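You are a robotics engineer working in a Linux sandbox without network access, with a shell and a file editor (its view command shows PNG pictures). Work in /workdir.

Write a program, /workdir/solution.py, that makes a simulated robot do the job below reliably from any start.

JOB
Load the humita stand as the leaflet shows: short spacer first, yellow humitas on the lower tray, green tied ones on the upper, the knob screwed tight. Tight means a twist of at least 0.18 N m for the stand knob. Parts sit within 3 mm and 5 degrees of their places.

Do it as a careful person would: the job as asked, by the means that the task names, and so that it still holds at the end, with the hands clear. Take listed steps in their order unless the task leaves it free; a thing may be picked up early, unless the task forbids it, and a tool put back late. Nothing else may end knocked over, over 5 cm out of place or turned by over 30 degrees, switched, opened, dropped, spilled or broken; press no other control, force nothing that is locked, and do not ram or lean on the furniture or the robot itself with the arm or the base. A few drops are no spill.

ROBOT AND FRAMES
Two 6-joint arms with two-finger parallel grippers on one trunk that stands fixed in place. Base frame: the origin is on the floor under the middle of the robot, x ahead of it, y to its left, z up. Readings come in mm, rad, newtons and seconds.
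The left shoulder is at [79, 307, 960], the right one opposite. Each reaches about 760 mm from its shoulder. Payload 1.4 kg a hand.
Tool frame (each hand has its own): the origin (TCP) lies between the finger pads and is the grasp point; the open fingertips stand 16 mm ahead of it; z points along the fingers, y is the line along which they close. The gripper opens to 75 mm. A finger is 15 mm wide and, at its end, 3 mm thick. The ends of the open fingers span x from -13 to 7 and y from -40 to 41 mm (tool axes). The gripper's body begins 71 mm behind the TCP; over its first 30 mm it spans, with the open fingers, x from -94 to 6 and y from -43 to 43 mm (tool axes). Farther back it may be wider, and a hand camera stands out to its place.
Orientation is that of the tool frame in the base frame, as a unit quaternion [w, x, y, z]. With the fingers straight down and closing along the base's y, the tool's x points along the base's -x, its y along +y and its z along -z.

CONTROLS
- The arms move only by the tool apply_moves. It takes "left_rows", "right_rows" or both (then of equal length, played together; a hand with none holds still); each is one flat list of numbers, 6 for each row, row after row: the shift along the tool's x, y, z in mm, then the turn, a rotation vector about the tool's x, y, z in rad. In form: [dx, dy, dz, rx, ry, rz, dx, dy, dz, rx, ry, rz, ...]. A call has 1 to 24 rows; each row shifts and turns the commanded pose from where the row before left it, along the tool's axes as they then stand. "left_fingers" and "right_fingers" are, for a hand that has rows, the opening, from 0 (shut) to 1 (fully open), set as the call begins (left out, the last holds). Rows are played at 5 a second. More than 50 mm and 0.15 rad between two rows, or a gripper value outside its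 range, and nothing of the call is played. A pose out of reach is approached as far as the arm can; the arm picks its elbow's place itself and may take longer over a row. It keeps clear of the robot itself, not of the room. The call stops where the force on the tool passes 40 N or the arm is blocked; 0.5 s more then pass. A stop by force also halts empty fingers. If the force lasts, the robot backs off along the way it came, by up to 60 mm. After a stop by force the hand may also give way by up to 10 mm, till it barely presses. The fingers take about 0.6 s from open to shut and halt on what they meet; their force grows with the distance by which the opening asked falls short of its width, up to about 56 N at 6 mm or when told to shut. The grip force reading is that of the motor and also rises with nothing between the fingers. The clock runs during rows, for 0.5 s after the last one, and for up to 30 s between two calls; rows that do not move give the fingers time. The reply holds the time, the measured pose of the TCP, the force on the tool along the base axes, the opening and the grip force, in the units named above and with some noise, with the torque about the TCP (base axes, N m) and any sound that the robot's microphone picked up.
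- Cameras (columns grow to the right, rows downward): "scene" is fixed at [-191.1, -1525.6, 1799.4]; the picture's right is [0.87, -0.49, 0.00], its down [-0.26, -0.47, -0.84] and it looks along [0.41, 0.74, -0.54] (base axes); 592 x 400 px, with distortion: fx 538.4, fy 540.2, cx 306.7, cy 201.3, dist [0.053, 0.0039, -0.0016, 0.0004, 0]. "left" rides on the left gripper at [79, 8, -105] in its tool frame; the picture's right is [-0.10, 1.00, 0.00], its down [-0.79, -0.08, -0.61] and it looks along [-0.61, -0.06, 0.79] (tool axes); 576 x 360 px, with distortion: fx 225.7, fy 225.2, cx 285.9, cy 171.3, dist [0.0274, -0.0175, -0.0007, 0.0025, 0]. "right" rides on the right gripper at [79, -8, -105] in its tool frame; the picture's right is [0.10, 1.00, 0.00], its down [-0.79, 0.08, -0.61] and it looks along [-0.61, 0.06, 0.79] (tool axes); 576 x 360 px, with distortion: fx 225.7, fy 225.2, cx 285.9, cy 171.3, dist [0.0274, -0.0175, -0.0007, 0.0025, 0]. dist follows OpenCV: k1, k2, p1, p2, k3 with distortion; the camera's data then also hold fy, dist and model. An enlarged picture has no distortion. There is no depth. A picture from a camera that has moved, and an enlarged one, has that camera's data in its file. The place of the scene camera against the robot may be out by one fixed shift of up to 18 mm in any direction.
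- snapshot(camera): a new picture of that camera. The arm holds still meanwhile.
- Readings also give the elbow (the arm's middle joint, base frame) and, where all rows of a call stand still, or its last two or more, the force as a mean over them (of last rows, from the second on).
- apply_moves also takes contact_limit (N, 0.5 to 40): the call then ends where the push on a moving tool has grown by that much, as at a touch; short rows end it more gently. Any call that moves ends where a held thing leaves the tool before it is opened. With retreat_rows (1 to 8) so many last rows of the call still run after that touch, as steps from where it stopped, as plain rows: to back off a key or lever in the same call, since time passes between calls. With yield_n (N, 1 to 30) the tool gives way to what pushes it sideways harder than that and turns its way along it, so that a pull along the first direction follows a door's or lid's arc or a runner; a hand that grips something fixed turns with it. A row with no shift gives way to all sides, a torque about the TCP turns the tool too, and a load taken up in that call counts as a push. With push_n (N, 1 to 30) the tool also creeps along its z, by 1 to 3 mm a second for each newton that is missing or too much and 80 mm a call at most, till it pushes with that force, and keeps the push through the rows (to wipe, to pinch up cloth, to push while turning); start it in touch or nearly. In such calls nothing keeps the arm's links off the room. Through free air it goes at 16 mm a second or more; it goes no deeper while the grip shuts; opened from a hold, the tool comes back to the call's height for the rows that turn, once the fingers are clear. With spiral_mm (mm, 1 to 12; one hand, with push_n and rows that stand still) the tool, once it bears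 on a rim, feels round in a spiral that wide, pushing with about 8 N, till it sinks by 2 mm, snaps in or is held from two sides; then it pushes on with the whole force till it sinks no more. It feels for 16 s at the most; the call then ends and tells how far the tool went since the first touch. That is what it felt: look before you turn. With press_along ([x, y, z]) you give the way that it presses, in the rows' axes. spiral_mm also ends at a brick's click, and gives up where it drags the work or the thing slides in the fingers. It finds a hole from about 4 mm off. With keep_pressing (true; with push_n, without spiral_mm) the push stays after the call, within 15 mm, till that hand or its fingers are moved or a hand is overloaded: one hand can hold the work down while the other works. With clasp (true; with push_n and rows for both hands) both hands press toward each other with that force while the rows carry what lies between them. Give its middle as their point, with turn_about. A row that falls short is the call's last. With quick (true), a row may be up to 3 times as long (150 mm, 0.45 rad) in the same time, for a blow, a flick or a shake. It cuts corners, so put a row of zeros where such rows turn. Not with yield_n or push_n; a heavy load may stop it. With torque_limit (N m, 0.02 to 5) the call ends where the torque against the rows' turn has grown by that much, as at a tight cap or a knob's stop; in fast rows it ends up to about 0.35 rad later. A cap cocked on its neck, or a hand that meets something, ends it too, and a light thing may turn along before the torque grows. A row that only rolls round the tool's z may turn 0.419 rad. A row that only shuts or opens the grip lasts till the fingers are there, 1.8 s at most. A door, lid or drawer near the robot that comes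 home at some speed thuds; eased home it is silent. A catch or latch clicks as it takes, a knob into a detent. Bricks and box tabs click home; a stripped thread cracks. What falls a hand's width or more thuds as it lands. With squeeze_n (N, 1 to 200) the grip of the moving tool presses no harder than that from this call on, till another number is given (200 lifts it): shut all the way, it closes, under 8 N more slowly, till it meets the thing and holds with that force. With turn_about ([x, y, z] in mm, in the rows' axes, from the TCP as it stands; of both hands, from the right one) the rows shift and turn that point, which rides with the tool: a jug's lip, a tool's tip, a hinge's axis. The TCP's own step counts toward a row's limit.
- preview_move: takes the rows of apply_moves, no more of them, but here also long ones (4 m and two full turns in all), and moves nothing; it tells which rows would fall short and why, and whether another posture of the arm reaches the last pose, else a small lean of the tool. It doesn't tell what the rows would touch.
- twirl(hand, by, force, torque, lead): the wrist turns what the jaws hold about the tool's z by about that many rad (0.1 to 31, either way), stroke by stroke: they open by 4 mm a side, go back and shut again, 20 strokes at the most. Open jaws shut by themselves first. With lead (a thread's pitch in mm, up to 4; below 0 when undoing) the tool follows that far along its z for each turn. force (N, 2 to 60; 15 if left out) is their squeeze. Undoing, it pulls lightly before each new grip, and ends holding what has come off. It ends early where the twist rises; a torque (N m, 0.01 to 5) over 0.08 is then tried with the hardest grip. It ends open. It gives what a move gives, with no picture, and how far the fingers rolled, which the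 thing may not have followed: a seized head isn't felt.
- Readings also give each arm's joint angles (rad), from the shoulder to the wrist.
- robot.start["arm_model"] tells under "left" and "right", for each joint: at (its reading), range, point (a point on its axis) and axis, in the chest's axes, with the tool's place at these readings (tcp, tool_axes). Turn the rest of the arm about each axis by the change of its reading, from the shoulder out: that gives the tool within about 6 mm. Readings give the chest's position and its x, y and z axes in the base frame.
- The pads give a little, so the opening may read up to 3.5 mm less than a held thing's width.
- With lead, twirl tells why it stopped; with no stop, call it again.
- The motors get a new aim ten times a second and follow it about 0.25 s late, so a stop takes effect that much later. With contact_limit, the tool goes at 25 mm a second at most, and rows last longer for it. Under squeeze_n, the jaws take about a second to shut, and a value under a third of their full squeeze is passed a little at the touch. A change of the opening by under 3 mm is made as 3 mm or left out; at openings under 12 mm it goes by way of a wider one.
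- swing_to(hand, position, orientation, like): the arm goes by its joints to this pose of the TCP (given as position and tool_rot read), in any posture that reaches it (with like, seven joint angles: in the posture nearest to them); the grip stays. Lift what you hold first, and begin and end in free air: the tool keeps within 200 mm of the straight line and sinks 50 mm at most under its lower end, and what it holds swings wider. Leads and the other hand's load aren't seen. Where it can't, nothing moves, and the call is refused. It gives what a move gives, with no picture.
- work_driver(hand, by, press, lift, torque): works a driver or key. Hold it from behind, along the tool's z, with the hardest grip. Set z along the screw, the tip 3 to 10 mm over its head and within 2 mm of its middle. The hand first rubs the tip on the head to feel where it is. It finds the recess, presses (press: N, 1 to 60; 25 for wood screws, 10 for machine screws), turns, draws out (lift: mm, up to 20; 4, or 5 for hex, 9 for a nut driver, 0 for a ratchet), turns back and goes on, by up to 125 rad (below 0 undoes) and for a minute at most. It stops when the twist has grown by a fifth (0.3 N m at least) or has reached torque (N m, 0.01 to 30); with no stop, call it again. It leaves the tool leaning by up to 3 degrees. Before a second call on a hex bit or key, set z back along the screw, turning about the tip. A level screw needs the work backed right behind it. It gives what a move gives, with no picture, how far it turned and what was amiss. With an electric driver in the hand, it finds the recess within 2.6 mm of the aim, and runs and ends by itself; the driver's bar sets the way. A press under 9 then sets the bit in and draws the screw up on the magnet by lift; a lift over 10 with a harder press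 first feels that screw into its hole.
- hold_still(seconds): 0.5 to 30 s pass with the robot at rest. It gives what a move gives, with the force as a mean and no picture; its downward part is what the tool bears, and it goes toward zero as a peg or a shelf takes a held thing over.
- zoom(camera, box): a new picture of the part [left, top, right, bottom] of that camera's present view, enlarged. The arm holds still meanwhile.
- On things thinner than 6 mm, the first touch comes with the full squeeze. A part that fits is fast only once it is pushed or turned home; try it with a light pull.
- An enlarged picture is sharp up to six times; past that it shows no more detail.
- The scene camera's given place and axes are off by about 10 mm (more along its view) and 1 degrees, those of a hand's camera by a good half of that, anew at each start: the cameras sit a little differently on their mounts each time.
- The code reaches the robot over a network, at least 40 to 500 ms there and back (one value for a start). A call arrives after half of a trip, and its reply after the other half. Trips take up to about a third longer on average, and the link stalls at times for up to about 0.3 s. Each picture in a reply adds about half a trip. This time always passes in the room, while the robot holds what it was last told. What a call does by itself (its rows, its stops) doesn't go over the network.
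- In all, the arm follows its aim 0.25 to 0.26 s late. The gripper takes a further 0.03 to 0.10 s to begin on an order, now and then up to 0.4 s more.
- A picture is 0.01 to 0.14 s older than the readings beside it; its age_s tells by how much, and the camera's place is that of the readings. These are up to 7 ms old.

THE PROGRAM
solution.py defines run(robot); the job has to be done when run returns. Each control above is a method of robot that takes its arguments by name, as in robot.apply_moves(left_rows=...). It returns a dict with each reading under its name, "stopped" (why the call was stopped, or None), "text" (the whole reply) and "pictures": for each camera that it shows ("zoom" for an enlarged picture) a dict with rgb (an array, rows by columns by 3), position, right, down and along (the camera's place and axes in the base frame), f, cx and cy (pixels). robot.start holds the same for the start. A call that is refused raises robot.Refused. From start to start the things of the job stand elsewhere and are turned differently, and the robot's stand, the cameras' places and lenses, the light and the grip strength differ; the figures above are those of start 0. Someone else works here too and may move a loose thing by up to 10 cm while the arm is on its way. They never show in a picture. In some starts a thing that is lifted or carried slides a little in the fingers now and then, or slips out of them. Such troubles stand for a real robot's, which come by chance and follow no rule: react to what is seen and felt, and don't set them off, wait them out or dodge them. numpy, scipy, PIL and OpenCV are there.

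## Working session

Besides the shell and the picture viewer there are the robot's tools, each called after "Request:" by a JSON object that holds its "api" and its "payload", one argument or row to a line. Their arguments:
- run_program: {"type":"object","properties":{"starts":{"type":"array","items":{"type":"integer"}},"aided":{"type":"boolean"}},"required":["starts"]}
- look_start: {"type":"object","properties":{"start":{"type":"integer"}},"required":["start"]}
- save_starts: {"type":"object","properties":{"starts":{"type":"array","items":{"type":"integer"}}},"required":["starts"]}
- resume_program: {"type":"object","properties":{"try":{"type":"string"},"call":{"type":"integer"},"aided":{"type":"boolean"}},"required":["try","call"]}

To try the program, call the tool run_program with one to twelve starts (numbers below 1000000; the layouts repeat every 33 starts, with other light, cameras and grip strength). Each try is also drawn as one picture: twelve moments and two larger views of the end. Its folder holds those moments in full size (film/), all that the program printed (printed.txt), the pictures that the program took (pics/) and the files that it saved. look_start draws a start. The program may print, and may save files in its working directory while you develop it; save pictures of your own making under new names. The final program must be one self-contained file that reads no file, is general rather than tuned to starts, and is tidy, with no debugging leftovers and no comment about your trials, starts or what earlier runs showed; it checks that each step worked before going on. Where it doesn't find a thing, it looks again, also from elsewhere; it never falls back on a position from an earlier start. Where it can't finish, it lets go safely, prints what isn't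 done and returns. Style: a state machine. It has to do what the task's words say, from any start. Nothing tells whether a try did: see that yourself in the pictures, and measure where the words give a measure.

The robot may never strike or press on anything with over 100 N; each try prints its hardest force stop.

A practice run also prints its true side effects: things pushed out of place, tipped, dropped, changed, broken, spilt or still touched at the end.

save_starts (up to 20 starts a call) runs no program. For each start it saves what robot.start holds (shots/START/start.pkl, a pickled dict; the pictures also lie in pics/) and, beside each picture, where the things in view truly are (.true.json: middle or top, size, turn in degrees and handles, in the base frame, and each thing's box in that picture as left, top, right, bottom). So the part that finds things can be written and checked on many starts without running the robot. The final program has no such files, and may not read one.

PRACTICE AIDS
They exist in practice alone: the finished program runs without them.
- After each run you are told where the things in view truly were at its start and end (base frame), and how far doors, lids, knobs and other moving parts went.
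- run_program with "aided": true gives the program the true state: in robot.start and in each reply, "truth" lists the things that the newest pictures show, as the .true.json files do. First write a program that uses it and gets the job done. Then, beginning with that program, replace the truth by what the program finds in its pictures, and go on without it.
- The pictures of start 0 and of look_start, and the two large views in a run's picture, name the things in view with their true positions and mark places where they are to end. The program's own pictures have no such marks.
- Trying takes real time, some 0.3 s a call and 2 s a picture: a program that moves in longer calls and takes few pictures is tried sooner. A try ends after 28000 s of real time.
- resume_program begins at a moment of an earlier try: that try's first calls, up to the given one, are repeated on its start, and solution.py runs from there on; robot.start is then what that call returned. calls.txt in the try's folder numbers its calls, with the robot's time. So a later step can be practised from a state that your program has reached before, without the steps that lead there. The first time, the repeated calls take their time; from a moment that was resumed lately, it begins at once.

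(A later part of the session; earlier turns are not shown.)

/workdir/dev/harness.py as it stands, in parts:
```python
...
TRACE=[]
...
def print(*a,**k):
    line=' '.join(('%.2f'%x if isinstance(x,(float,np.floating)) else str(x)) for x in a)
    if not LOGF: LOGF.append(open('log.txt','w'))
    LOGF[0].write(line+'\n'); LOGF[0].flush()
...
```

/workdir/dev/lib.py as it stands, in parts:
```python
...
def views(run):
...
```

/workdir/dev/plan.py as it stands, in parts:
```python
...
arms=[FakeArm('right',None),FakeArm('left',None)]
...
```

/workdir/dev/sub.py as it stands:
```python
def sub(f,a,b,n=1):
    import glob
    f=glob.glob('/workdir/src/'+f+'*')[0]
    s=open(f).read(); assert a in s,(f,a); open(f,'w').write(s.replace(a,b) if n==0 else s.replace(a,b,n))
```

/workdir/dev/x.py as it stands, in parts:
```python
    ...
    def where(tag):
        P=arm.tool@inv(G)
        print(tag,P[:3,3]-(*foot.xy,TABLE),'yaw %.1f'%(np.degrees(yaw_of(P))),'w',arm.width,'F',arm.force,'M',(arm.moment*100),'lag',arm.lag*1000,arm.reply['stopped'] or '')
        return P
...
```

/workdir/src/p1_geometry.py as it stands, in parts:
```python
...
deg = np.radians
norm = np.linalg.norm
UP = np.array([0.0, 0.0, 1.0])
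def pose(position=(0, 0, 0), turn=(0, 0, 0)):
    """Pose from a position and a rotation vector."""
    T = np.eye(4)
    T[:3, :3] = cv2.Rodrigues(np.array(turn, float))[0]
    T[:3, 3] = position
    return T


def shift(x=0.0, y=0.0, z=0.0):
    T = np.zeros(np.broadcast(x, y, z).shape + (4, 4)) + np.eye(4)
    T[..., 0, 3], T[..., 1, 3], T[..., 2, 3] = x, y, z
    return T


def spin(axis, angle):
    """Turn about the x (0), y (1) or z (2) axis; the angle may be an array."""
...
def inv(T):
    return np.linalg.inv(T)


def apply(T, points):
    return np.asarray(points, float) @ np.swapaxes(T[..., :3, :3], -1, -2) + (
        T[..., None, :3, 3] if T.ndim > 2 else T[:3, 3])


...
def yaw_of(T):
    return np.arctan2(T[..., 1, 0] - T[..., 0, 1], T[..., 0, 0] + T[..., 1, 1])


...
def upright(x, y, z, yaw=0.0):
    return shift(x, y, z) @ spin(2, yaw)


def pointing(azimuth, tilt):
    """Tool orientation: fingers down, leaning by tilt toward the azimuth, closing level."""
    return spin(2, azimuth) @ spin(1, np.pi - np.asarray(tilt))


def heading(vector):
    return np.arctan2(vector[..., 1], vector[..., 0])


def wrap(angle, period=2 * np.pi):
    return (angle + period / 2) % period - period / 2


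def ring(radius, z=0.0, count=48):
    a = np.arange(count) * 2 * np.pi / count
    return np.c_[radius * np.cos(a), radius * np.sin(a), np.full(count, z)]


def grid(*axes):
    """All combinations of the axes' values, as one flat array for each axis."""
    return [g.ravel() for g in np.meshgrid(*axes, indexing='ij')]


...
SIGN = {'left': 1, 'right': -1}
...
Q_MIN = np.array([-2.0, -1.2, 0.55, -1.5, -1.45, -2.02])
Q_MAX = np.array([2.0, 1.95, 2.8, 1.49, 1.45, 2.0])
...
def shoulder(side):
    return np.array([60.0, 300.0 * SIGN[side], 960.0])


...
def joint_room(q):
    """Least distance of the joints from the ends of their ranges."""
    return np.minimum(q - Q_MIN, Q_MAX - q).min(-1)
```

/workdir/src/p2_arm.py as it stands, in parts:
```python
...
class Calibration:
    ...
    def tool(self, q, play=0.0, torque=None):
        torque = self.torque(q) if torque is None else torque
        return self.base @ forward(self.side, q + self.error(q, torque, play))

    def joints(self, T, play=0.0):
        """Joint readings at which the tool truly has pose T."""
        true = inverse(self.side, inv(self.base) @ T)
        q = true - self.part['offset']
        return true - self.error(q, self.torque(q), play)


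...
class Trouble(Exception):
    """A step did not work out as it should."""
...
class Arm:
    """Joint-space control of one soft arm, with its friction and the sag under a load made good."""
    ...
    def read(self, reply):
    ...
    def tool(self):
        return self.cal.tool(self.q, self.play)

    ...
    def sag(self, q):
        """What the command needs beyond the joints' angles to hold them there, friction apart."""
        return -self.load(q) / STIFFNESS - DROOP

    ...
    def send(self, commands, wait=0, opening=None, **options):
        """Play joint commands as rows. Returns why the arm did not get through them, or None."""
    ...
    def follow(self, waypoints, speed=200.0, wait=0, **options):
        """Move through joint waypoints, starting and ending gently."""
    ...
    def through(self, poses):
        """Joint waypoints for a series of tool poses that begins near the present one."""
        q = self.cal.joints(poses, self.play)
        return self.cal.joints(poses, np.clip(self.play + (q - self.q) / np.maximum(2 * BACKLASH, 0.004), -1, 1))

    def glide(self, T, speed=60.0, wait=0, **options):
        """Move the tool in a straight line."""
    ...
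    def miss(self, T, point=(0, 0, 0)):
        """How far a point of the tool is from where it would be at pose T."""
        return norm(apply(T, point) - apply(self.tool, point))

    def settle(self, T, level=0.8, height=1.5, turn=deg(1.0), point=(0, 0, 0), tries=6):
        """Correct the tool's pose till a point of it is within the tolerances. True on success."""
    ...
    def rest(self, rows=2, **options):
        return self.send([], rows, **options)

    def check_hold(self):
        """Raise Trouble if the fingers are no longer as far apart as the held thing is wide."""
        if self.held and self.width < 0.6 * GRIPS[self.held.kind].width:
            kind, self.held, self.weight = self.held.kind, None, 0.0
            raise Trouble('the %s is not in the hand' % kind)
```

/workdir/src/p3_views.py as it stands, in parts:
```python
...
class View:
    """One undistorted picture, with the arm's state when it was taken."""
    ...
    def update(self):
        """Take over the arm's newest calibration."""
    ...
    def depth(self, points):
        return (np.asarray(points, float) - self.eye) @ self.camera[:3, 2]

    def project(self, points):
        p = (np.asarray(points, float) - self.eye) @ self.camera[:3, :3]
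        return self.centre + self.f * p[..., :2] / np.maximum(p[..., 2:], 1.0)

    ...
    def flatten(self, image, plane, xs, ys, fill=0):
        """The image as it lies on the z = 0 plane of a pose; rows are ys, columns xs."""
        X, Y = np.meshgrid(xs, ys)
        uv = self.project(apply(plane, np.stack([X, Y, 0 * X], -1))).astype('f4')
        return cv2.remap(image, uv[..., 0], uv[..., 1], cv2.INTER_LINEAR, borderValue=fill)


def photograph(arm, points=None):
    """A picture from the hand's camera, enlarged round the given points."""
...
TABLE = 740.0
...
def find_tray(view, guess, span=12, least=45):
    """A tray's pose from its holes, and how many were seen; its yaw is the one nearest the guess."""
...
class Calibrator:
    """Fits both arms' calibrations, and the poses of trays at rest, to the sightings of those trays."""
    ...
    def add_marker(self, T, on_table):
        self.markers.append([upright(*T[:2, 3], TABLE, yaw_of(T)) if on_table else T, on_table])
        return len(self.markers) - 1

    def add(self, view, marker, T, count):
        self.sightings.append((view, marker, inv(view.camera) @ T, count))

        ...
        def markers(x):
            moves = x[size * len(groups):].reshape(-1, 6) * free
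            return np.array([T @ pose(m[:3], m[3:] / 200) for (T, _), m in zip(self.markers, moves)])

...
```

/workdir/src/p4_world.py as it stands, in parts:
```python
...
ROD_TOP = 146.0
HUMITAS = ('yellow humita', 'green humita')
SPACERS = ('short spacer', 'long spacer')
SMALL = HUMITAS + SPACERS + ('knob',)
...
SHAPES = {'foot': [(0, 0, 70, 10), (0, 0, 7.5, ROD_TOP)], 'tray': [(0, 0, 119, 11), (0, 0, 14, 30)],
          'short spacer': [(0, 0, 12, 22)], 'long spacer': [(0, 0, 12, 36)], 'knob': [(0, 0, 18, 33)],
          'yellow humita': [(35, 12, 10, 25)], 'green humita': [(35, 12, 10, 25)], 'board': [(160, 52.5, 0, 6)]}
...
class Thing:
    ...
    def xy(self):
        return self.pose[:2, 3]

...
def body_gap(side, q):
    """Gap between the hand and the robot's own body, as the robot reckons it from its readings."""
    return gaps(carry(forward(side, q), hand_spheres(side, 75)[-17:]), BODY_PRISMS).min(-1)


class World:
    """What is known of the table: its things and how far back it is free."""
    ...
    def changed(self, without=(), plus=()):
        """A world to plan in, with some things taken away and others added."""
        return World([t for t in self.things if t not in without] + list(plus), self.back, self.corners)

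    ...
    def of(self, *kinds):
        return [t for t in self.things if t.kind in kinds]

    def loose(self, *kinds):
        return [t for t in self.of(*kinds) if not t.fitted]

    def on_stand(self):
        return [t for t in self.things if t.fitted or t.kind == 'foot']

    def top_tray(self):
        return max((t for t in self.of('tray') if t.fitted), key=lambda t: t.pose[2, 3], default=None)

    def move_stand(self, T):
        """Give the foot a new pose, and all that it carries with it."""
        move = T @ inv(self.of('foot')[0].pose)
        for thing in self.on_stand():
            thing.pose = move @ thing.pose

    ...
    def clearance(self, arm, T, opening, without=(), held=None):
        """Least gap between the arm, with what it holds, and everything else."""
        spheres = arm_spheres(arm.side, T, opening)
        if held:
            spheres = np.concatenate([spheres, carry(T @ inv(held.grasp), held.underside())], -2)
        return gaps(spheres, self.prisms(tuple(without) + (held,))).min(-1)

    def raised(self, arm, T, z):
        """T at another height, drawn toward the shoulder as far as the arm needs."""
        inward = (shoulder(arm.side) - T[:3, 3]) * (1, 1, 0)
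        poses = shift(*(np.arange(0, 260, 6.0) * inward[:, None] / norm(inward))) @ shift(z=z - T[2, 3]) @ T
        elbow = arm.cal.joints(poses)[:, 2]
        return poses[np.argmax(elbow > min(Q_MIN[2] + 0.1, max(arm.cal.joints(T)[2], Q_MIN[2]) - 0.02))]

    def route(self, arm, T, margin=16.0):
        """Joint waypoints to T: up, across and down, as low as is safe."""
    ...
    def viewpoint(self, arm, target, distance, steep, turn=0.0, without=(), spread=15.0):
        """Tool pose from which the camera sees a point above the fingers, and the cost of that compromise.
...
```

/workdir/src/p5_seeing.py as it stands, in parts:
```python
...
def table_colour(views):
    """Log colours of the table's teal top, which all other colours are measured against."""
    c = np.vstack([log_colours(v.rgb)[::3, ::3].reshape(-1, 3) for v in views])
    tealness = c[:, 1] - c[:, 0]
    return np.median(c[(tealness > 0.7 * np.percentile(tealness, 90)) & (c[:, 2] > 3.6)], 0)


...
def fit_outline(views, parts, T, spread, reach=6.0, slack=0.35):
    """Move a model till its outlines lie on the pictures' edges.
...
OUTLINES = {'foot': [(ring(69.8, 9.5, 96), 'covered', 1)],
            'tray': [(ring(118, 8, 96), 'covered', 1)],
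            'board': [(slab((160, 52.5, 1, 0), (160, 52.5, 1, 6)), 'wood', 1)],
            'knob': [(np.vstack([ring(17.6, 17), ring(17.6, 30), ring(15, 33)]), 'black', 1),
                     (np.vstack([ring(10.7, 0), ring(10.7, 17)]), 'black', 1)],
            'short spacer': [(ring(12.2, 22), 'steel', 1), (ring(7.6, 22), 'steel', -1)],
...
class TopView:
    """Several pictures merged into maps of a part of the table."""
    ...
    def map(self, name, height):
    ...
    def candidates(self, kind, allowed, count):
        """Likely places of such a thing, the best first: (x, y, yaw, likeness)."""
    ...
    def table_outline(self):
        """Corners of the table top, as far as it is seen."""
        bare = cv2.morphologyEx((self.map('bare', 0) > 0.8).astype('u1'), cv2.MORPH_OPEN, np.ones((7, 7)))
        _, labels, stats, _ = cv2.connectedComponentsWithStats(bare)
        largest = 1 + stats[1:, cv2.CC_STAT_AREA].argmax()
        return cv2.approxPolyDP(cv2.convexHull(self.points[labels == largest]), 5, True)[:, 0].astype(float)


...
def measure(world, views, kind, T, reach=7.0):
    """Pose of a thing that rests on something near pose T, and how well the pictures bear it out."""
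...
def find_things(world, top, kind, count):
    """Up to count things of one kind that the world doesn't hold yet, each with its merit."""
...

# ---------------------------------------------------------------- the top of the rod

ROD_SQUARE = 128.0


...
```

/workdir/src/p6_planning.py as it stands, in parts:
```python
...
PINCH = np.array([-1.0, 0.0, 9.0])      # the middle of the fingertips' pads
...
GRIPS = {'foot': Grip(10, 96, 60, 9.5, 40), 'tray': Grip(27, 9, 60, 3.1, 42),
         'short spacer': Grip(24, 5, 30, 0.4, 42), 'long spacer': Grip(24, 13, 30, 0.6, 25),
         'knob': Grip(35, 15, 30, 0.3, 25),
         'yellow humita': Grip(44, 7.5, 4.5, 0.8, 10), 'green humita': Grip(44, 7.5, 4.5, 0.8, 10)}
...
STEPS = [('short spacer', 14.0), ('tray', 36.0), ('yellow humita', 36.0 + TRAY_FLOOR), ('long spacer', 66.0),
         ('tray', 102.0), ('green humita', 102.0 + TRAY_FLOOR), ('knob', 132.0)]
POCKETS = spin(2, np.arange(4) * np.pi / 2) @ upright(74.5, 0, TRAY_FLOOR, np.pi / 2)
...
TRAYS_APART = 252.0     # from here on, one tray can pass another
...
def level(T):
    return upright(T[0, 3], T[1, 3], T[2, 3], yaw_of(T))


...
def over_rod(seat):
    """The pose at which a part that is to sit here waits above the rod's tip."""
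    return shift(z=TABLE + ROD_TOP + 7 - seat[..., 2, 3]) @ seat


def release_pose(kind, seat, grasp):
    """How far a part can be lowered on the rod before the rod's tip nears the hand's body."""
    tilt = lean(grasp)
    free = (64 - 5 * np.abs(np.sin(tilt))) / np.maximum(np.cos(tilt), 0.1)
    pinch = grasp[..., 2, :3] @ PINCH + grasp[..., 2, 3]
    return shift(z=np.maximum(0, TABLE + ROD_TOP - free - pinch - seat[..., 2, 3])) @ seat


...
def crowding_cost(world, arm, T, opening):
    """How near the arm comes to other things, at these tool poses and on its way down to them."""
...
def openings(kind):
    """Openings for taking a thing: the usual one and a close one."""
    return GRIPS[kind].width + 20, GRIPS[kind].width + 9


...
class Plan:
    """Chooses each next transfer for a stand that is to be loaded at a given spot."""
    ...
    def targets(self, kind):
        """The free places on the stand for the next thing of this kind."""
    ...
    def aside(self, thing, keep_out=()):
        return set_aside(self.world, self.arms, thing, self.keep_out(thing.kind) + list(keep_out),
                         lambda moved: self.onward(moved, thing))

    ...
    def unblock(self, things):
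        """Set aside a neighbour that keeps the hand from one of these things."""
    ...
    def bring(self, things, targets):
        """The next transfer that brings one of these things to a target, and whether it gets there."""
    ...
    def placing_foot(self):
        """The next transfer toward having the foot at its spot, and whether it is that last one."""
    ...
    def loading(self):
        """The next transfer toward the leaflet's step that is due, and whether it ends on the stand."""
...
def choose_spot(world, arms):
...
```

```bash
cd /workdir && cp -r src /tmp/src_bak1 && python - <<'E'
s=open('src/p5_seeing.py').read()
i=s.index('\n\n\n# ---------------------------------------------------------------- the top of the rod')
s=s[:i].rstrip('\n')+'''


# ---------------------------------------------------------------- the rod, and the spacers on it

ROD_SQUARE = 128.0


def rod_edges(eye, lowest):
    """Edges of the rod above a height that show from an eye in the foot's frame, as pairs of ends."""
    bearing = heading(eye)
    edges = [apply(spin(2, bearing), [(0, y, max(131, lowest + 2)), (0, y, 144)]) for y in (-4, 4)]
    tip, collar = ring(3, ROD_TOP, 16), apply(spin(2, bearing - np.pi / 2), ring(4, 144, 16)[1:8])
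    edges += list(zip(tip, np.roll(tip, 1, 0))) + list(zip(collar, collar[1:]))
    for face in spin(2, np.arange(4) * np.pi / 2) if lowest < ROD_SQUARE else ():
        x, y, z = apply(inv(face), eye)
        lines = [[(5, 5, ROD_SQUARE), (5, 5, lowest)], [(5, 5, ROD_SQUARE), (4, 4, 130)]] if max(x, y) > 5 else []
        if 2 * x + z - ROD_SQUARE > 0.2 * norm([x, y]):
            lines += [[(5, -5, ROD_SQUARE), (5, 5, ROD_SQUARE)], [(4, -4, 130), (4, 4, 130)]]
        edges += [apply(face, line) for line in lines]
    return np.array(edges)


def spacer_edges(eye, height):
    """Edges of a spacer that show from an eye in its frame: its flanks and both rims of its top."""
    edges = [[(0, y, 2), (0, y, height)] for y in (-12, 12)]
    for rim in (ring(12, height, 24), ring(7.5, height, 24)):
        edges += [(a, b) for a, b in zip(rim, np.roll(rim, 1, 0)) if a[0] > 0 or min(abs(a[1]), abs(b[1])) > 5]
    return apply(spin(2, heading(eye)), edges)


def match_edges(views, T, edges, yaws=np.zeros(1), reach=4.0):
    """Pose of a small model near T, trying the given changes of yaw, and how clearly its edges showed.

    edges(eye) gives the model's edges as pairs of ends, for an eye in the model's frame."""
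    model = edges(apply(inv(T), views[0].eye))
    cell, half, middle = 0.125, 36.0, apply(T, (0, 0, (model[..., 2].min() + model[..., 2].max()) / 2))
    axis, span = np.arange(-half, half, cell), int(reach / cell)
    scores, planes = [], []
    for view in views:
        plane = shift(*middle - view.eye) @ view.camera
        image = view.flatten(np.log(view.rgb.astype('f4') + 10), plane, axis, axis, (np.nan,) * 3)
        dx, dy = (cv2.Sobel(cv2.GaussianBlur(image, (0, 0), 1.4), cv2.CV_32F, *order) for order in ((1, 0), (0, 1)))
        maps = []
        for a in np.arange(12) * np.pi / 12:
            across = norm(dy * np.cos(a) - dx * np.sin(a), axis=2) - norm(dx * np.cos(a) + dy * np.sin(a), axis=2)
            maps.append(np.nan_to_num(across / (np.abs(across) + 0.3)))
        votes = np.zeros((len(yaws), 2 * span + 1, 2 * span + 1), 'f4')
        for k, F in enumerate(T @ spin(2, yaws)):
            ends = view.project(apply(F, edges(apply(inv(F), view.eye)))) - view.project(middle)
            for a, b in np.clip(ends * view.depth(middle) / view.f, reach + 1 - half, half - reach - 1):
                count = int(norm(b - a) / 0.6) + 1
                edge = maps[int(round(heading(b - a) / np.pi * 12)) % 12]
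                for x, y in np.round((a + np.outer(np.arange(count) + 0.5, b - a) / count + half) / cell).astype(int):
                    votes[k] += (edge[y - span:y + span + 1, x - span:x + span + 1] - 0.1) * norm(b - a) / count
        scores.append(votes)
        planes.append(plane)
    total = sum(votes.max((1, 2)) for votes in scores)
    best = total.argmax()
    rows, offsets = [UP / 0.4, (0.1, 0, 0), (0, 0.1, 0)], [0, 0, 0]
    for votes, plane, view in zip(scores, planes, views):
        y, x = np.unravel_index(votes[best].argmax(), votes[best].shape)
        ray = (middle - view.eye) / view.depth(middle)
        for k, offset in enumerate(((x - span) * cell, (y - span) * cell)):
            rows.append((plane[:3, k] - plane[:3, 2] * (ray @ plane[:3, k])) / 0.3)
            offsets.append(offset / 0.3)
    near = np.maximum(total - 0.9 * total[best], 0) * (np.abs(wrap(yaws - yaws[best], np.pi / 2)) < deg(8)) + 1e-9
    yaw = yaws[best] + np.average(wrap(yaws - yaws[best], np.pi / 2), weights=near)
    move = np.linalg.lstsq(np.array(rows), offsets, rcond=None)[0]
    return shift(*move) @ T @ spin(2, yaw), total[best] / len(views) / norm(np.diff(model, axis=1), axis=2).sum()
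'''
open('src/p5_seeing.py','w').write(s)
E
cat > dev/a26.py <<'E'
exec(open('/workdir/dev/lib.py').read())
for r in ('016_start22','016_start12','018','021','022','023'):
    V=[v for v in views(r) if 'locate_rod' in v.who[:1]]
    for a,b in zip(V[::2],V[1::2]):
        foot,=a.world.of('foot'); on=[t.kind for t in a.world.things if t.fitted and t.kind in SPACERS+('tray',)]
        low=132 if len(on)==4 else 108
        T,c=match_edges([a,b],foot.pose,lambda e:rod_edges(e,low),deg(np.arange(-45,45,1.5)) if low<130 else np.zeros(1))
        out=[]
        for v in (a,b):
            for z,h in ((66,36),):
                S,cc=match_edges([v],T@shift(z=z),lambda e:spacer_edges(e,h),reach=2.5); out.append('%s %.2f'%((S-T@shift(z=z))[:3,3],cc))
        print(r,a.n,on,(T-foot.pose)[:3,3],'%.2f'%c,out)
for r in ('016_start12','018','021','023'):
  for v in views(r):
    if v.who[0]=='inspect' and v.held[0] in SPACERS:
        k=v.held[0]; T0=v.tool@inv(v.held[1]); h=SHAPES[k][0][3]
        S,c=match_edges([v],T0,lambda e:spacer_edges(e,h),reach=6); print(r,v.n,k,(inv(v.tool)@S-inv(v.tool)@T0)[:3,3],'%.2f'%c)
E
python dev/a26.py
```

```text
016_start22 111 [] [-0.15  0.2   0.02] 0.40 ['[ 0.68 -0.79  0.  ] -0.05', '[ 0.9  -0.18  0.  ] -0.06']
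016_start12 110 [] [ 1.08  1.15 -0.34] 0.39 ['[ 0.45 -0.88  0.  ] -0.08', '[1.58 2.31 0.  ] -0.06']
016_start12 138 [] [ 1.17  0.49 -0.22] 0.42 ['[ 1.49 -1.32  0.  ] -0.09', '[ 0.41 -0.9  -0.  ] -0.08']
016_start12 142 [] [-0.84  0.31 -0.08] 0.42 ['[ 0.44 -0.95  0.  ] -0.09', '[0.26 1.8  0.  ] -0.08']
018 130 [] [ 1.02 -0.59  0.14] 0.43 ['[ 0.57 -0.24  0.  ] -0.04', '[-1.77  2.29 -0.  ] -0.06']
018 135 [] [-2.    1.87  0.33] 0.44 ['[ 2.68 -1.28  0.  ] -0.05', '[1.64 1.07 0.  ] -0.06']
018 162 ['short spacer'] [ 1.71 -1.53 -0.02] 0.43 ['[ 1.3  -2.28  0.  ] -0.05', '[2.82 1.17 0.  ] -0.06']
021 286 ['tray', 'short spacer'] [-1.12  1.96 -0.17] 0.43 ['[-1.49 -0.26 -0.  ] -0.06', '[-0.46 -2.44 -0.  ] -0.08']
021 311 ['tray', 'long spacer', 'short spacer'] [ 0.   -0.1   0.02] 0.41 ['[-1.21  0.46 -0.  ] 0.21', '[-1.28  0.14 -0.  ] 0.20']
022 311 ['tray', 'long spacer', 'short spacer'] [ 0.2  -0.04 -0.04] 0.42 ['[-1.07  1.08 -0.  ] 0.20', '[-1.32 -0.15 -0.  ] 0.21']
023 435 ['tray', 'tray', 'long spacer', 'short spacer'] [ 1.08 -1.43  0.37] 0.43 ['[2.4  0.85 0.  ] -0.00', '[0.36 0.74 0.  ] 0.00']
016_start12 154 short spacer [-1.6   0.61  1.54] 0.38
016_start12 156 short spacer [-2.08  0.77  2.05] 0.39
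018 145 short spacer [-2.07  0.41  1.71] 0.34
018 147 short spacer [-2.07  0.53  1.73] 0.36
021 297 long spacer [-0.15  0.52  0.07] 0.31
021 299 long spacer [ 0.67 -0.08 -0.31] 0.37
```

```bash
cd /workdir && sed -n '/^def knob_grasp/,$p' runs/023*/solution.py | head -40
```

```text
def knob_grasp(azimuth,tilt):
    return shift(z=15+7*np.cos(tilt)+8*np.sin(tilt))@pointing(azimuth,tilt)@shift(*-PINCH)
def stroke(arm,K,tilt):
    b=np.arctan2(*(K[:3,3]-shoulder(arm.side))[1::-1]); az=b-yaw_of(K)+deg(np.arange(120,-121,-4.))
    q=arm.cal.joints(K@knob_grasp(az,tilt)); ok=(np.delete(np.minimum(q-Q_MIN,Q_MAX-q),2,-1).min(-1)>0.1)&(q[:,2]>0.7)
    return az[ok]
def first(job):
    W=job.world; H=job.hands; foot,=W.of('foot')
    transfer,arrives=job.plan.loading(); show(transfer,arrives)
    arm,knob=transfer.arm,transfer.thing
    job.eyes.locate_rod(arm,foot,132)
    H.take(arm,knob,transfer.grasp); H.lift(arm)
    tilt=lean(knob.grasp)
    K=upright(*foot.xy,TABLE+ROD_TOP+5); az=stroke(arm,K,tilt); print('range',np.degrees(az[[0,-1]]),np.degrees(tilt))
    a0=np.arctan2(-knob.grasp[0,1],knob.grasp[1,1]); G=spin(2,-a0)@knob.grasp; print(G[:3,3],knob_grasp(0,tilt)[:3,3])
    T=K@spin(2,az[0])@G
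    job.cell.travel(arm,shift(z=6)@T,wait=2); H.inspect(arm)
    mouth=inv(G)[:3,3]
    arm.glide(T,30,wait=1); print(arm.settle(T,level=.6,height=2,turn=deg(.7),point=mouth))
    def where(tag):
        P=arm.tool@inv(G); print(tag,P[:3,3]-(*foot.xy,TABLE),'tilt %.1f yaw %.1f'%(np.degrees(tilt_of(P)),np.degrees(yaw_of(P))),'w',arm.width,'F',arm.force,'M',(arm.moment*100),'lag',arm.lag*1000)
        return P
    def pic(): photograph(arm,apply(K@shift(z=TABLE-K[2,3]),np.vstack([ring(25,120),ring(25,185)])))
    where('over'); pic()
    arm.glide(shift(z=-12)@T,15,wait=2); where('down'); pic()
    arm.push=np.array([0,0,-2.]); arm.glide(shift(z=-12)@T,15,wait=2); P=where('push'); pic()
    z=P[2,3]
    for n in range(6):
        K=upright(*foot.xy,z)
        for part in np.array_split(az[1:],3):
            arm.follow(arm.through(K@spin(2,part)@G),150); P=where(' turn')
        pic()
        z=P[2,3]; K=upright(*foot.xy,z)
        arm.push=np.zeros(3); arm.glide(K@spin(2,az[-1])@G,wait=1)
        arm.rest(2,opening=56); arm.held=None; arm.weight=0
        arm.follow(arm.through(K@spin(2,az[::-1][1:])@G),250,wait=2); where('back'); knob.pose=K; pic()
        arm.rest(2,opening=0,squeeze_n=20); where('grip')
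        arm.push=np.array([0,0,-1.])
    arm.push=np.zeros(3); arm.glide(K@spin(2,az[0])@G,wait=1); arm.rest(2,opening=56)
def run(robot): drive(robot,'022_start22/ck_0431.pkl',first)
```

```bash
cd /workdir && python - <<'E'
import sys; sys.path.insert(0,'dev')
from sub import sub
# ---- world
sub('p4','''    def rim(self, z=0.0, grow=0.0):''','''    @property
    def on_table(self):
        return self.pose[2, 3] < TABLE + 10

    def rim(self, z=0.0, grow=0.0):''')
sub('p4','''    def underside(self):''','''    def hull(self, margin=0.0, T=None):
        """Points round its body, in the base frame."""
        points = np.vstack([self.rim(0, margin), self.rim(min(self.height, 36), margin)])
        return apply(self.pose if T is None else T, points)

    def underside(self):''')
sub('p4','''        return [t for t in self.things if t.fitted or t.kind == 'foot']
''','''        return [t for t in self.things if t.kind == 'foot' or not t.on_table]
''')
sub('p4','''    def prisms(self, without=()):''','''    def move_top_tray(self, T):
        """Give the top tray a new pose; the stand beneath shifts with it, and what lies on it also turns."""
        tray = self.top_tray()
        self.move_stand(shift(*T[:2, 3] - tray.xy) @ self.of('foot')[0].pose)
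        move, floor = T @ inv(tray.pose), tray.pose[2, 3] - 10
        for thing in [tray] + [t for t in self.of(*HUMITAS) if t.pose[2, 3] > floor]:
            thing.pose = move @ thing.pose

    def prisms(self, without=()):''')
sub('p4','''        bearing = np.arctan2(*(target - shoulder(arm.side))[1::-1])''','''        bearing = heading(target - shoulder(arm.side))''')
# ---- planning
sub('p6','''    return (*(a + b) / 2, np.arctan2(*(b - a)[::-1]), norm''','''    return (*(a + b) / 2, heading(b - a), norm''')
sub('p6','''np.arctan2(way[:, 1], way[:, 0])''','''heading(way)''')
sub('p6','''np.array([np.arctan2(*(xy[k] - shoulder(arm.side)[:2])[::-1]) for arm in arms])''','''np.array([heading(xy[k] - shoulder(arm.side)[:2]) for arm in arms])''')
sub('p6','''    height = grip.corner + extra + 7 * np.cos(tilt) + np.where(tilt > 0, 8, -12) * np.sin(tilt)
    options = shift(z=height) @ pointing(azimuth, tilt) @ shift(*-PINCH)
''','''    options = shift(z=extra) @ grasp_of(thing.kind, azimuth, tilt)
''')
sub('p6','''def grasps(world, arm, thing):''','''def grasp_of(kind, azimuth, tilt):
    """The tool's pose in a thing's frame, with the fingers' lowest corner at the height that suits the thing."""
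    height = GRIPS[kind].corner + 7 * np.cos(tilt) + np.where(tilt > 0, 8, -12) * np.sin(tilt)
    return shift(z=height) @ pointing(azimuth, tilt) @ shift(*-PINCH)


def grasps(world, arm, thing):''')
sub('p6','''def cheapest(transfers):''','''def widest_turn(world, arm, centre, grasp):
    """The longest clockwise turn that an arm can give the knob with this grasp, as its first and last yaw."""
    yaws = deg(np.arange(360, -360, -4.0))
    poses = centre @ spin(2, yaws) @ grasp
    q = arm.cal.joints(poses)
    room = np.delete(np.minimum(q - Q_MIN, Q_MAX - q), 2, -1).min(-1)
    good = ((room > 0.1) & (q[:, 2] > 0.7) & (body_gap(arm.side, q) > 20)
            & (world.clearance(arm, poses, 56, without=world.of('knob', 'foot')) > 8))
    run = max((list(run) for ok, run in itertools.groupby(range(len(yaws)), good.__getitem__) if ok),
              key=len, default=[0])
    return yaws[run[0]], yaws[run[-1]]


def knob_strokes(world, arms, centre):
    """The arm and grasp that turn the knob best, the yaw at which a stroke begins, and how far it goes."""
    options = []
    for arm, tilt in itertools.product(arms, np.arange(5, 51, 5)):
        grasp = grasp_of('knob', 0.0, deg(tilt))
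        first, last = widest_turn(world, arm, centre, grasp)
        stroke = min(4, (first - last + 0.01) // KNOB_FACE) * KNOB_FACE
        merit = stroke + 0.1 * min(first - last - stroke, 0.7) - 0.006 * abs(tilt - GRIPS['knob'].tilt)
        options.append((merit, arm, grasp, (first + last + stroke) / 2, stroke))
    best = max(options, key=lambda option: option[0])
    if not best[-1]:
        raise Trouble('no arm can turn the knob')
    return best[1:]


def cheapest(transfers):''')
sub('p6','''NEVER = 1000.0
''','''KNOB_FACE = deg(36)     # from one flat of the knob's head to the next
NEVER = 1000.0
''')
sub('p6','''        return self.world.changed(self.world.of('foot') + [t for t in self.world.things if t.fitted], stand)''','''        return self.world.changed(self.world.on_stand(), stand)''')
sub('p6','''        targets = self.targets(kind)
        away = [min(norm(T[:3, 3] - shoulder(arm.side)) for arm in self.arms) for T in targets]
        things = self.world.loose(kind)
        beneath''','''        targets, things = self.targets(kind), self.world.loose(kind)
        for thing in self.world.loose(*SMALL):
            if not thing.on_table and thing.kind == kind:
                return self.bring([thing], targets[norm(targets[:, :2, 3] - thing.xy, axis=1).argmin()])
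            if not thing.on_table:
                return self.aside(thing) or self.unblock([thing]), False
        if not things:
            raise Trouble('cannot find the ' + kind)
        away = [min(norm(T[:3, 3] - shoulder(arm.side)) for arm in self.arms) for T in targets]
        beneath''')
sub('p6','''            TRACE.append((transfer, arrives))
    except Trouble as why:
        TRACE.append(str(why))
    return''','''    except Trouble:
        pass
    return''')
sub('p6','''        if cost < least:
            best, least = spot, cost
    return best''','''        if cost < least:
            best, least = spot, cost
    if best is None:
        raise Trouble('no room for the stand')
    return best''')
E
cat > src/p7_eyes.py <<'E'


# ---------------------------------------------------------------- two arms at one table

def rest_joints(side):
    return np.array([0.7 * SIGN[side], -0.15, 1.85, 1.2, 0, 0])


class Cell:
    """The arms and the world that they share; one arm works while the other rests out of its way."""

    def __init__(self, robot):
        self.robot, self.world = robot, World()
        self.arms = [Arm(robot, 'right'), Arm(robot, 'left')]
        self.active = None

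    def spread_arms(self):
        for arm in self.arms:
            arm.follow([rest_joints(arm.side)], opening=8)

    def park(self):
        if self.active:
            arm = self.active
            self.travel(arm, arm.cal.tool(rest_joints(arm.side)))
            self.active = None

    def travel(self, arm, T, wait=0, opening=None, margin=16.0):
        """Move a hand to a pose through free air."""
        if self.active is not arm:
            self.park()
            self.active = arm
        if opening is not None and opening > arm.opening:
            arm.opening = opening
        for _ in range(3):
            why = arm.follow(self.world.route(arm, T, margin), 130 if arm.held else 220, wait, opening=opening)
            arm.check_hold()
            if not why:
                return
            if 'out of reach' not in why:
                break
        raise Trouble('the %s arm was stopped on its way: %s' % (arm.side, why))

    def nearest_arm(self, point):
        return min(self.arms, key=lambda arm: norm(point - shoulder(arm.side)) - 60 * (arm is self.active))


# ---------------------------------------------------------------- finding and measuring things

COUNTS = {'board': 2, 'tray': 2, 'foot': 1, 'yellow humita': 4, 'green humita': 4, 'knob': 1, 'long spacer': 1,
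          'short spacer': 1}
TABLE_REGION = (150, -780), (960, 780)
HALF_PICTURES = ([0, 0, 320, 200], [256, 0, 576, 200])
# Hand poses for pictures of the whole table: x, y (outward), z, azimuth (outward) and tilt in degrees.
OVERVIEW = [(300, 430, 1000, 10, 3), (430, 410, 1010, 5, 22), (440, 140, 1010, -15, 22), (300, 130, 1000, -15, 3)]
SECOND_OVERVIEW = [(260, 540, 1000, -20, -8), (480, 520, 980, -25, 15), (520, 270, 980, 35, 15),
                   (500, 60, 980, -50, 15), (290, 260, 1000, 0, -12)]


class Eyes:
    """Everything that is done with the hands' cameras."""

    def __init__(self, cell):
        self.cell, self.world = cell, cell.world
        self.calibrator = Calibrator(cell.arms)

    def overview(self, arm, x, y, z, azimuth, tilt):
        s = SIGN[arm.side]
        self.cell.travel(arm, shift(x, y * s, z) @ pointing(deg(azimuth * s), deg(tilt)), wait=3, opening=8)
        views = [View(arm.robot.zoom(camera=arm.side, box=box)['pictures']['zoom'], arm) for box in HALF_PICTURES]
        if len(arm.samples) < 2 * len(OVERVIEW):
            arm.samples += views
            arm.table_colour = table_colour(arm.samples)
        return views

    def sight_tray(self, arm, guess):
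        """Add a picture of a tray on the table to the calibration."""
        calibrator = self.calibrator
        known = calibrator.count(arm)
        away = [norm(T[:2, 3] - guess[:2, 3]) for T, _ in calibrator.markers]
        marker = int(np.argmin(away)) if min(away, default=NEVER) < 200 else None
        if marker is not None:
            guess = upright(*guess[:3, 3], yaw_of(calibrator.markers[marker][0]))
        view = photograph(arm, apply(guess, ring(160 if known < 3 else 135)))
        T, count = find_tray(view, guess, span=60 if known < 3 else 24)
        if T is not None:
            calibrator.add(view, calibrator.add_marker(T, True) if marker is None else marker, T, count)
            calibrator.solve()

    def calibrate_roughly(self, places):
        """Look over the table, and use each tray that shows on the way to calibrate the arms."""
        views = []
        for arm in self.cell.arms:
            for place in places:
                views += self.overview(arm, *place)
                for x, y, _, likeness in TopView(views[-2:], *TABLE_REGION, 4.0).candidates('tray', 1, 2):
                    if likeness > 0.6 and norm(views[-1].eye - (x, y, TABLE)) < 680:
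                        self.sight_tray(arm, upright(x, y, TABLE))
        return views

    def sighting_poses(self, arm, count):
        """Postures, as unlike as can be, from which a tray shows well; each with that tray's pose."""
        trays = np.array([T for T, _ in self.calibrator.markers])
        r, bearing, z, azimuth, tilt = grid(
            np.arange(300, 620, 50), deg(np.arange(-45, 61, 15)) * -SIGN[arm.side],
            (830, 900, 980) if self.world.of('foot') else (950, 1000), deg(np.arange(-90, 91, 30)),
            deg([-10, 10, 28, 45]))
        x, y, _ = shoulder(arm.side)
        poses = shift(x + r * np.cos(bearing), y + r * np.sin(bearing), z) @ pointing(bearing + azimuth, tilt)
        cameras = poses @ arm.cal.mount
        p = apply(inv(cameras), trays[:, :3, 3])
        far, u, v = norm(p, axis=2), p[..., 0] / p[..., 2], p[..., 1] / p[..., 2]
        shows = ((p[..., 2] > 0) & (abs(u) < 0.8) & (v > -0.55) & (v < 0.3 * abs(u) - 0.05) & (far > 170)
                 & (far < 560) & ((cameras[:, 2, 3, None] - TABLE) / far > 0.48))
        good = np.nonzero(shows.any(1) & (joint_room(arm.cal.joints(poses)) > 0.12))[0]
        good = good[self.world.clearance(arm, poses[good], 10) > 45]
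        if not len(good):
            return []
        poses, which = poses[good], np.where(shows, far, np.inf).argmin(1)[good]
        q = arm.cal.joints(poses)
        features = np.c_[q * (1.5, 1.5, 1.2, 1, 1, 0.7), which]
        picks = [norm(features - features.mean(0), axis=1).argmin()]
        while len(picks) < count:
            picks.append(norm(features[:, None] - features[picks], axis=2).min(1).argmax())
        order = [picks.pop(0)]
        while picks:
            order.append(picks.pop(norm(q[picks] - q[order[-1]], axis=1).argmin()))
        return [(poses[k], trays[which[k]]) for k in order]

    def calibrate(self):
        """Find how the arms truly stand, from many pictures of the trays. True if they agree."""
        calibrator = self.calibrator
        views = self.calibrate_roughly(SECOND_OVERVIEW if self.cell.active else OVERVIEW)
        if not calibrator.markers:
            return False
        self.take_stock(views)
        for arm in self.cell.arms[::-1]:
            for T, tray in self.sighting_poses(arm, 10):
                self.cell.travel(arm, T, wait=3, opening=8, margin=30)
                self.sight_tray(arm, tray)
        return min(map(calibrator.count, self.cell.arms)) >= 5 and np.median(np.abs(calibrator.solve())) < 2

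    def take_stock(self, views):
        """Find, in pictures of the whole table, all things that lie on it."""
        world = self.world
        begun = any(t.fitted for t in world.things)
        for view in views:
            view.update()
            if world.top_tray():
                view.screens = [np.vstack([t.hull(4) for t in world.on_stand() if t.kind != 'foot']
                                          + [apply(world.of('foot')[0].pose, ring(8, ROD_TOP))])]
        top = TopView(views, *TABLE_REGION)
        world.things = world.on_stand() + world.of('board') if begun else []
        if not begun:
            world.corners = top.table_outline()
        for kind, count in COUNTS.items():
            world.things += find_things(world, top, kind, count - len(world.of(kind)))
        if not begun:
            world.back = max([t.xy[0] + SHAPES[t.kind][0][2] for t in world.things] + [520])

    def missing(self):
        return [kind for kind, count in COUNTS.items() if len(self.world.of(kind)) < count]

    def survey(self):
        """Look over the whole table, and once more from other places if something is missing."""
        views = []
        for places in (OVERVIEW, SECOND_OVERVIEW):
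            for arm in sorted(self.cell.arms, key=lambda arm: arm is not self.cell.active):
                for place in places:
                    views += self.overview(arm, *place)
            self.take_stock(views)
            if not self.missing():
                break

    def face(self, arm, point, distance, steep, turn=0.0, without=(), spread=15.0, opening=None):
        """Bring the camera to where it sees a point well."""
        T, cost = self.world.viewpoint(arm, point, distance, deg(steep), deg(turn), without, spread)
        if cost > 100:
            raise Trouble('no place from which to look')
        self.cell.travel(arm, T, wait=3, opening=opening)

    def remeasure(self, arm, thing, reach=7.0):
        """A thing's pose by a picture from where the hand is, or None if it doesn't show where it should."""
        view = photograph(arm, thing.hull(16))
        if thing.kind == 'tray':
            T, _ = find_tray(view, thing.pose, span=24, least=30)
            return T if T is None else upright(*T[:2, 3], thing.pose[2, 3], yaw_of(T))
        T, borne_out = measure(self.world, [view], thing.kind, thing.pose, reach)
        return T if borne_out > 0.5 else None

    def locate(self, arm, thing, opening=None):
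        """Measure a loose thing from near by."""
        for turn in (0, 35):
            self.face(arm, apply(thing.pose, (0, 0, 10)), 250 if thing.kind in ('tray', 'foot') else 190, 58, turn,
                      [thing], opening=opening)
            T = self.remeasure(arm, thing)
            if T is not None:
                thing.pose = T
                return
        raise Trouble('the %s is not where it was' % thing.kind)

    def locate_rod(self, arm, whole_turn=False):
        """Measure the rod's top from two sides, and with it the stand."""
        world = self.world
        foot, = world.of('foot')
        covered = max([108] + [t.pose[2, 3] + t.height - TABLE for t in world.on_stand() if t.kind == 'tray'])
        yaws = deg([0] if covered > 125 else np.arange(-45, 45, 1.5) if whole_turn else np.arange(-9, 9.1))
        for turns, reach in (((-35, 35), 4), ((55, -10), 8)):
            views = []
            for turn in turns:
                self.face(arm, apply(foot.pose, (0, 0, 134)), 160, 35, turn, world.on_stand(), 8)
                views.append(photograph(arm, apply(foot.pose, np.vstack([ring(14, 104), ring(14, 152)]))))
            T, clarity = match_edges(views, foot.pose, lambda eye: rod_edges(eye, covered), yaws, reach)
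            if clarity > 0.27:
                world.move_stand(upright(*T[:2, 3], TABLE, yaw_of(T)))
                return
        raise Trouble('the rod is not where it was')

    def sight_top_tray(self, arm):
        """Measure the stand's top tray by a picture from where the hand is. True if it showed."""
        tray = self.world.top_tray()
        view = photograph(arm, tray.hull(5))
        for span in (12, 30):
            T, _ = find_tray(view, tray.pose, span, least=25)
            if T is not None:
                self.world.move_top_tray(T)
                return True
        return False

    def views_of_top_tray(self, arm, point, distance, steep):
        """Go round a point of the stand, and halt wherever the top tray has shown."""
        for turn in (0, -35, 35):
            self.face(arm, point, distance, steep, turn, self.world.on_stand())
            if self.sight_top_tray(arm):
                yield turn

    def locate_top_tray(self, arm):
        if next(self.views_of_top_tray(arm, apply(self.world.top_tray().pose, (0, 0, 10)), 240, 55), None) is None:
            raise Trouble('the tray does not show on the stand')

    def offset_in_pocket(self, arm, humita, pocket):
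        """How far a humita on the top tray is from a pocket's middle: along, across and in yaw."""
        for _ in self.views_of_top_tray(arm, apply(humita.pose, (0, 0, 12)), 210, 65):
            T = self.remeasure(arm, humita, 5.0)
            if T is not None:
                humita.pose = T
                offset = inv(self.world.top_tray().pose @ pocket) @ T
                return np.r_[offset[:2, 3], wrap(yaw_of(offset), np.pi)]
        raise Trouble('the %s does not show on the tray' % humita.kind)

    def spacer_shows(self, arm, spacer):
        """Whether a spacer shows at its seat on the rod."""
        for turn in (0, -35, 35):
            self.face(arm, apply(spacer.pose, (0, 0, spacer.height)), 180, 40, turn, self.world.on_stand(), 10)
            view = photograph(arm, spacer.hull(16))
            if match_edges([view], spacer.pose, lambda eye: spacer_edges(eye, spacer.height))[1] > 0.09:
                return True
        return False

    def knob_gap(self, arm):
        """How far the knob stands above the top tray's hub."""
        knob, tray = self.world.of('knob')[0], self.world.top_tray()
        for _ in self.views_of_top_tray(arm, apply(knob.pose, (0, 0, 5)), 210, 38):
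            hub = upright(*apply(tray.pose, (0, 0, tray.height / 2))[:2], tray.pose[2, 3] + tray.height)
            T, borne_out, _ = fit_outline([photograph(arm, knob.hull(14))], OUTLINES['knob'], hub @ shift(z=4),
                                          [0.5, 0.5, 6, 0.02, 0.02, 1e-4], 7.0)
            if borne_out > 0.45:
                knob.pose = upright(*hub[:2, 3], T[2, 3])
                return T[2, 3] - hub[2, 3]
        raise Trouble('the knob does not show on the stand')

    def inspect(self, arm):
        """Measure how the held thing sits in the hand."""
        thing = arm.held
        guess = arm.tool @ inv(thing.grasp)
        view = photograph(arm, thing.hull(10, guess))
        guess = view.tool @ inv(thing.grasp)
        if thing.kind == 'tray':
            T, _ = find_tray(view, guess, least=25)
        elif thing.kind in HUMITAS:
            T, borne_out, _ = fit_outline([view], OUTLINES[thing.kind], guess, [3, 1, 2, 0.02, 0.05, 0.02], 5.0)
            T = T if borne_out > 0.45 else None
        else:
            T = None
        if T is not None:
            thing.grasp = inv(T) @ view.tool
E
cat > src/p8_hands.py <<'E'


# ---------------------------------------------------------------- taking and placing things

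# Where a part is tried, one place after the other, till the rod's tip enters it.
PROBES = np.vstack([np.zeros(3), ring(3.3, 0, 6), ring(6.2, 0, 12)])
THREAD_PITCH, THREAD_LENGTH = 1.25, 7.5
TWIST = 0.27        # N m above that of the running knob, at which it is left


class Hands:
    """Everything that is done with the grippers."""

    def __init__(self, cell, eyes):
        self.cell, self.eyes, self.world = cell, eyes, cell.world
        self.turned = 0.0       # how far the knob has been turned on its thread

    def rise(self, arm, height, speed=70, wait=0):
        arm.glide(self.world.raised(arm, arm.tool, arm.tool[2, 3] + height), speed, wait)

    def approach(self, arm, thing, grasp):
        """Bring the open hand over a thing, and make sure that it is still there."""
        world, (wide, close) = self.world, openings(thing.kind)
        for _ in range(2):
            self.eyes.locate(arm, thing, wide)
            T = level(thing.pose) @ grasp
            costs = [crowding_cost(world.changed([thing]), arm, T, opening) for opening in (wide, close)]
            hover = world.raised(arm, T, T[2, 3] + thing.height - GRIPS[thing.kind].corner + 14)
            self.cell.travel(arm, hover, wait=2, opening=wide if costs[0] < costs[1] + 0.7 else close)
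            seen = self.eyes.remeasure(arm, thing, 5.0)
            if seen is not None:
                thing.pose = seen if thing.kind == 'tray' else shift(*(seen - thing.pose)[:2, 3] / 2) @ thing.pose
                break

    def take(self, arm, thing, grasp):
        """Close the hand on a thing."""
        grip = GRIPS[thing.kind]
        self.approach(arm, thing, grasp)
        frame = level(thing.pose)
        arm.glide(frame @ grasp, 50, wait=1)
        arm.settle(frame @ grasp, level=1.5, height=1.2, turn=deg(1.5), point=PINCH)
        if arm.miss(frame @ grasp, PINCH) > 5:
            raise Trouble('the hand does not get to the ' + thing.kind)
        arm.rest(2, opening=0, squeeze_n=grip.squeeze)
        across = arm.tool[:3, 1]
        frame[:2, 3] -= across[:2] * apply(inv(arm.tool), frame[:3, 3] + (grip.corner + 8) * UP)[1]
        if thing.kind in HUMITAS + ('foot',):
            frame = frame @ spin(2, wrap(heading(across) - yaw_of(frame), np.pi / 2))
        thing.grasp = inv(frame) @ arm.tool
        arm.held, arm.weight = thing, grip.weight
        arm.check_hold()

    def lift(self, arm):
        """Lift the held thing; a tray is first drawn out from under the stand."""
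        for tray in self.world.of('tray'):
            away = np.r_[arm.held.xy - tray.xy, 0]
            if tray.fitted and arm.held.kind == 'tray' and norm(away) < TRAYS_APART - 5:
                arm.glide(shift(z=9) @ arm.tool, 30, wait=1)
                arm.glide(shift(*away * (TRAYS_APART / norm(away) - 1)) @ arm.tool, 50, wait=1)
        self.rise(arm, 25, 50, wait=2)
        self.eyes.inspect(arm)

    def let_go(self, arm, at, rise):
        """Open the fingers and lift the hand off what it held."""
        thing = arm.held
        arm.rest(2, opening=openings(thing.kind)[1] + 2)
        arm.held, arm.weight, arm.push = None, 0.0, np.zeros(3)
        if thing.kind == 'foot':
            self.world.move_stand(at)
        thing.pose, thing.grasp = at, None
        self.rise(arm, rise)

    def slide(self, arm, target):
        """Slide the held foot over the table, bearing most of its weight."""
        foot = arm.held
        arm.glide(arm.tool, wait=2)
        for attempt in range(4):
            now = arm.tool @ inv(foot.grasp)
            way = (target - now)[:3, 3] * (1, 1, 0)
            if norm(way) < 3 and abs(wrap(yaw_of(target) - yaw_of(now))) < deg(5):
                break
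            arm.push = way / norm(way) * (0.6 + 0.5 * attempt)
            arm.glide(target @ foot.grasp, 45, wait=1)
        self.leave_foot(arm)

    def leave_foot(self, arm):
        arm.weight, arm.push = 0.0, np.zeros(3)
        arm.glide(arm.tool, wait=2)
        at = arm.tool @ inv(arm.held.grasp)
        self.let_go(arm, upright(*at[:2, 3], TABLE, yaw_of(at)), 65)

    def carry(self, arm, target, height):
        """Bring the held thing to some height over a target."""
        T = target @ arm.held.grasp
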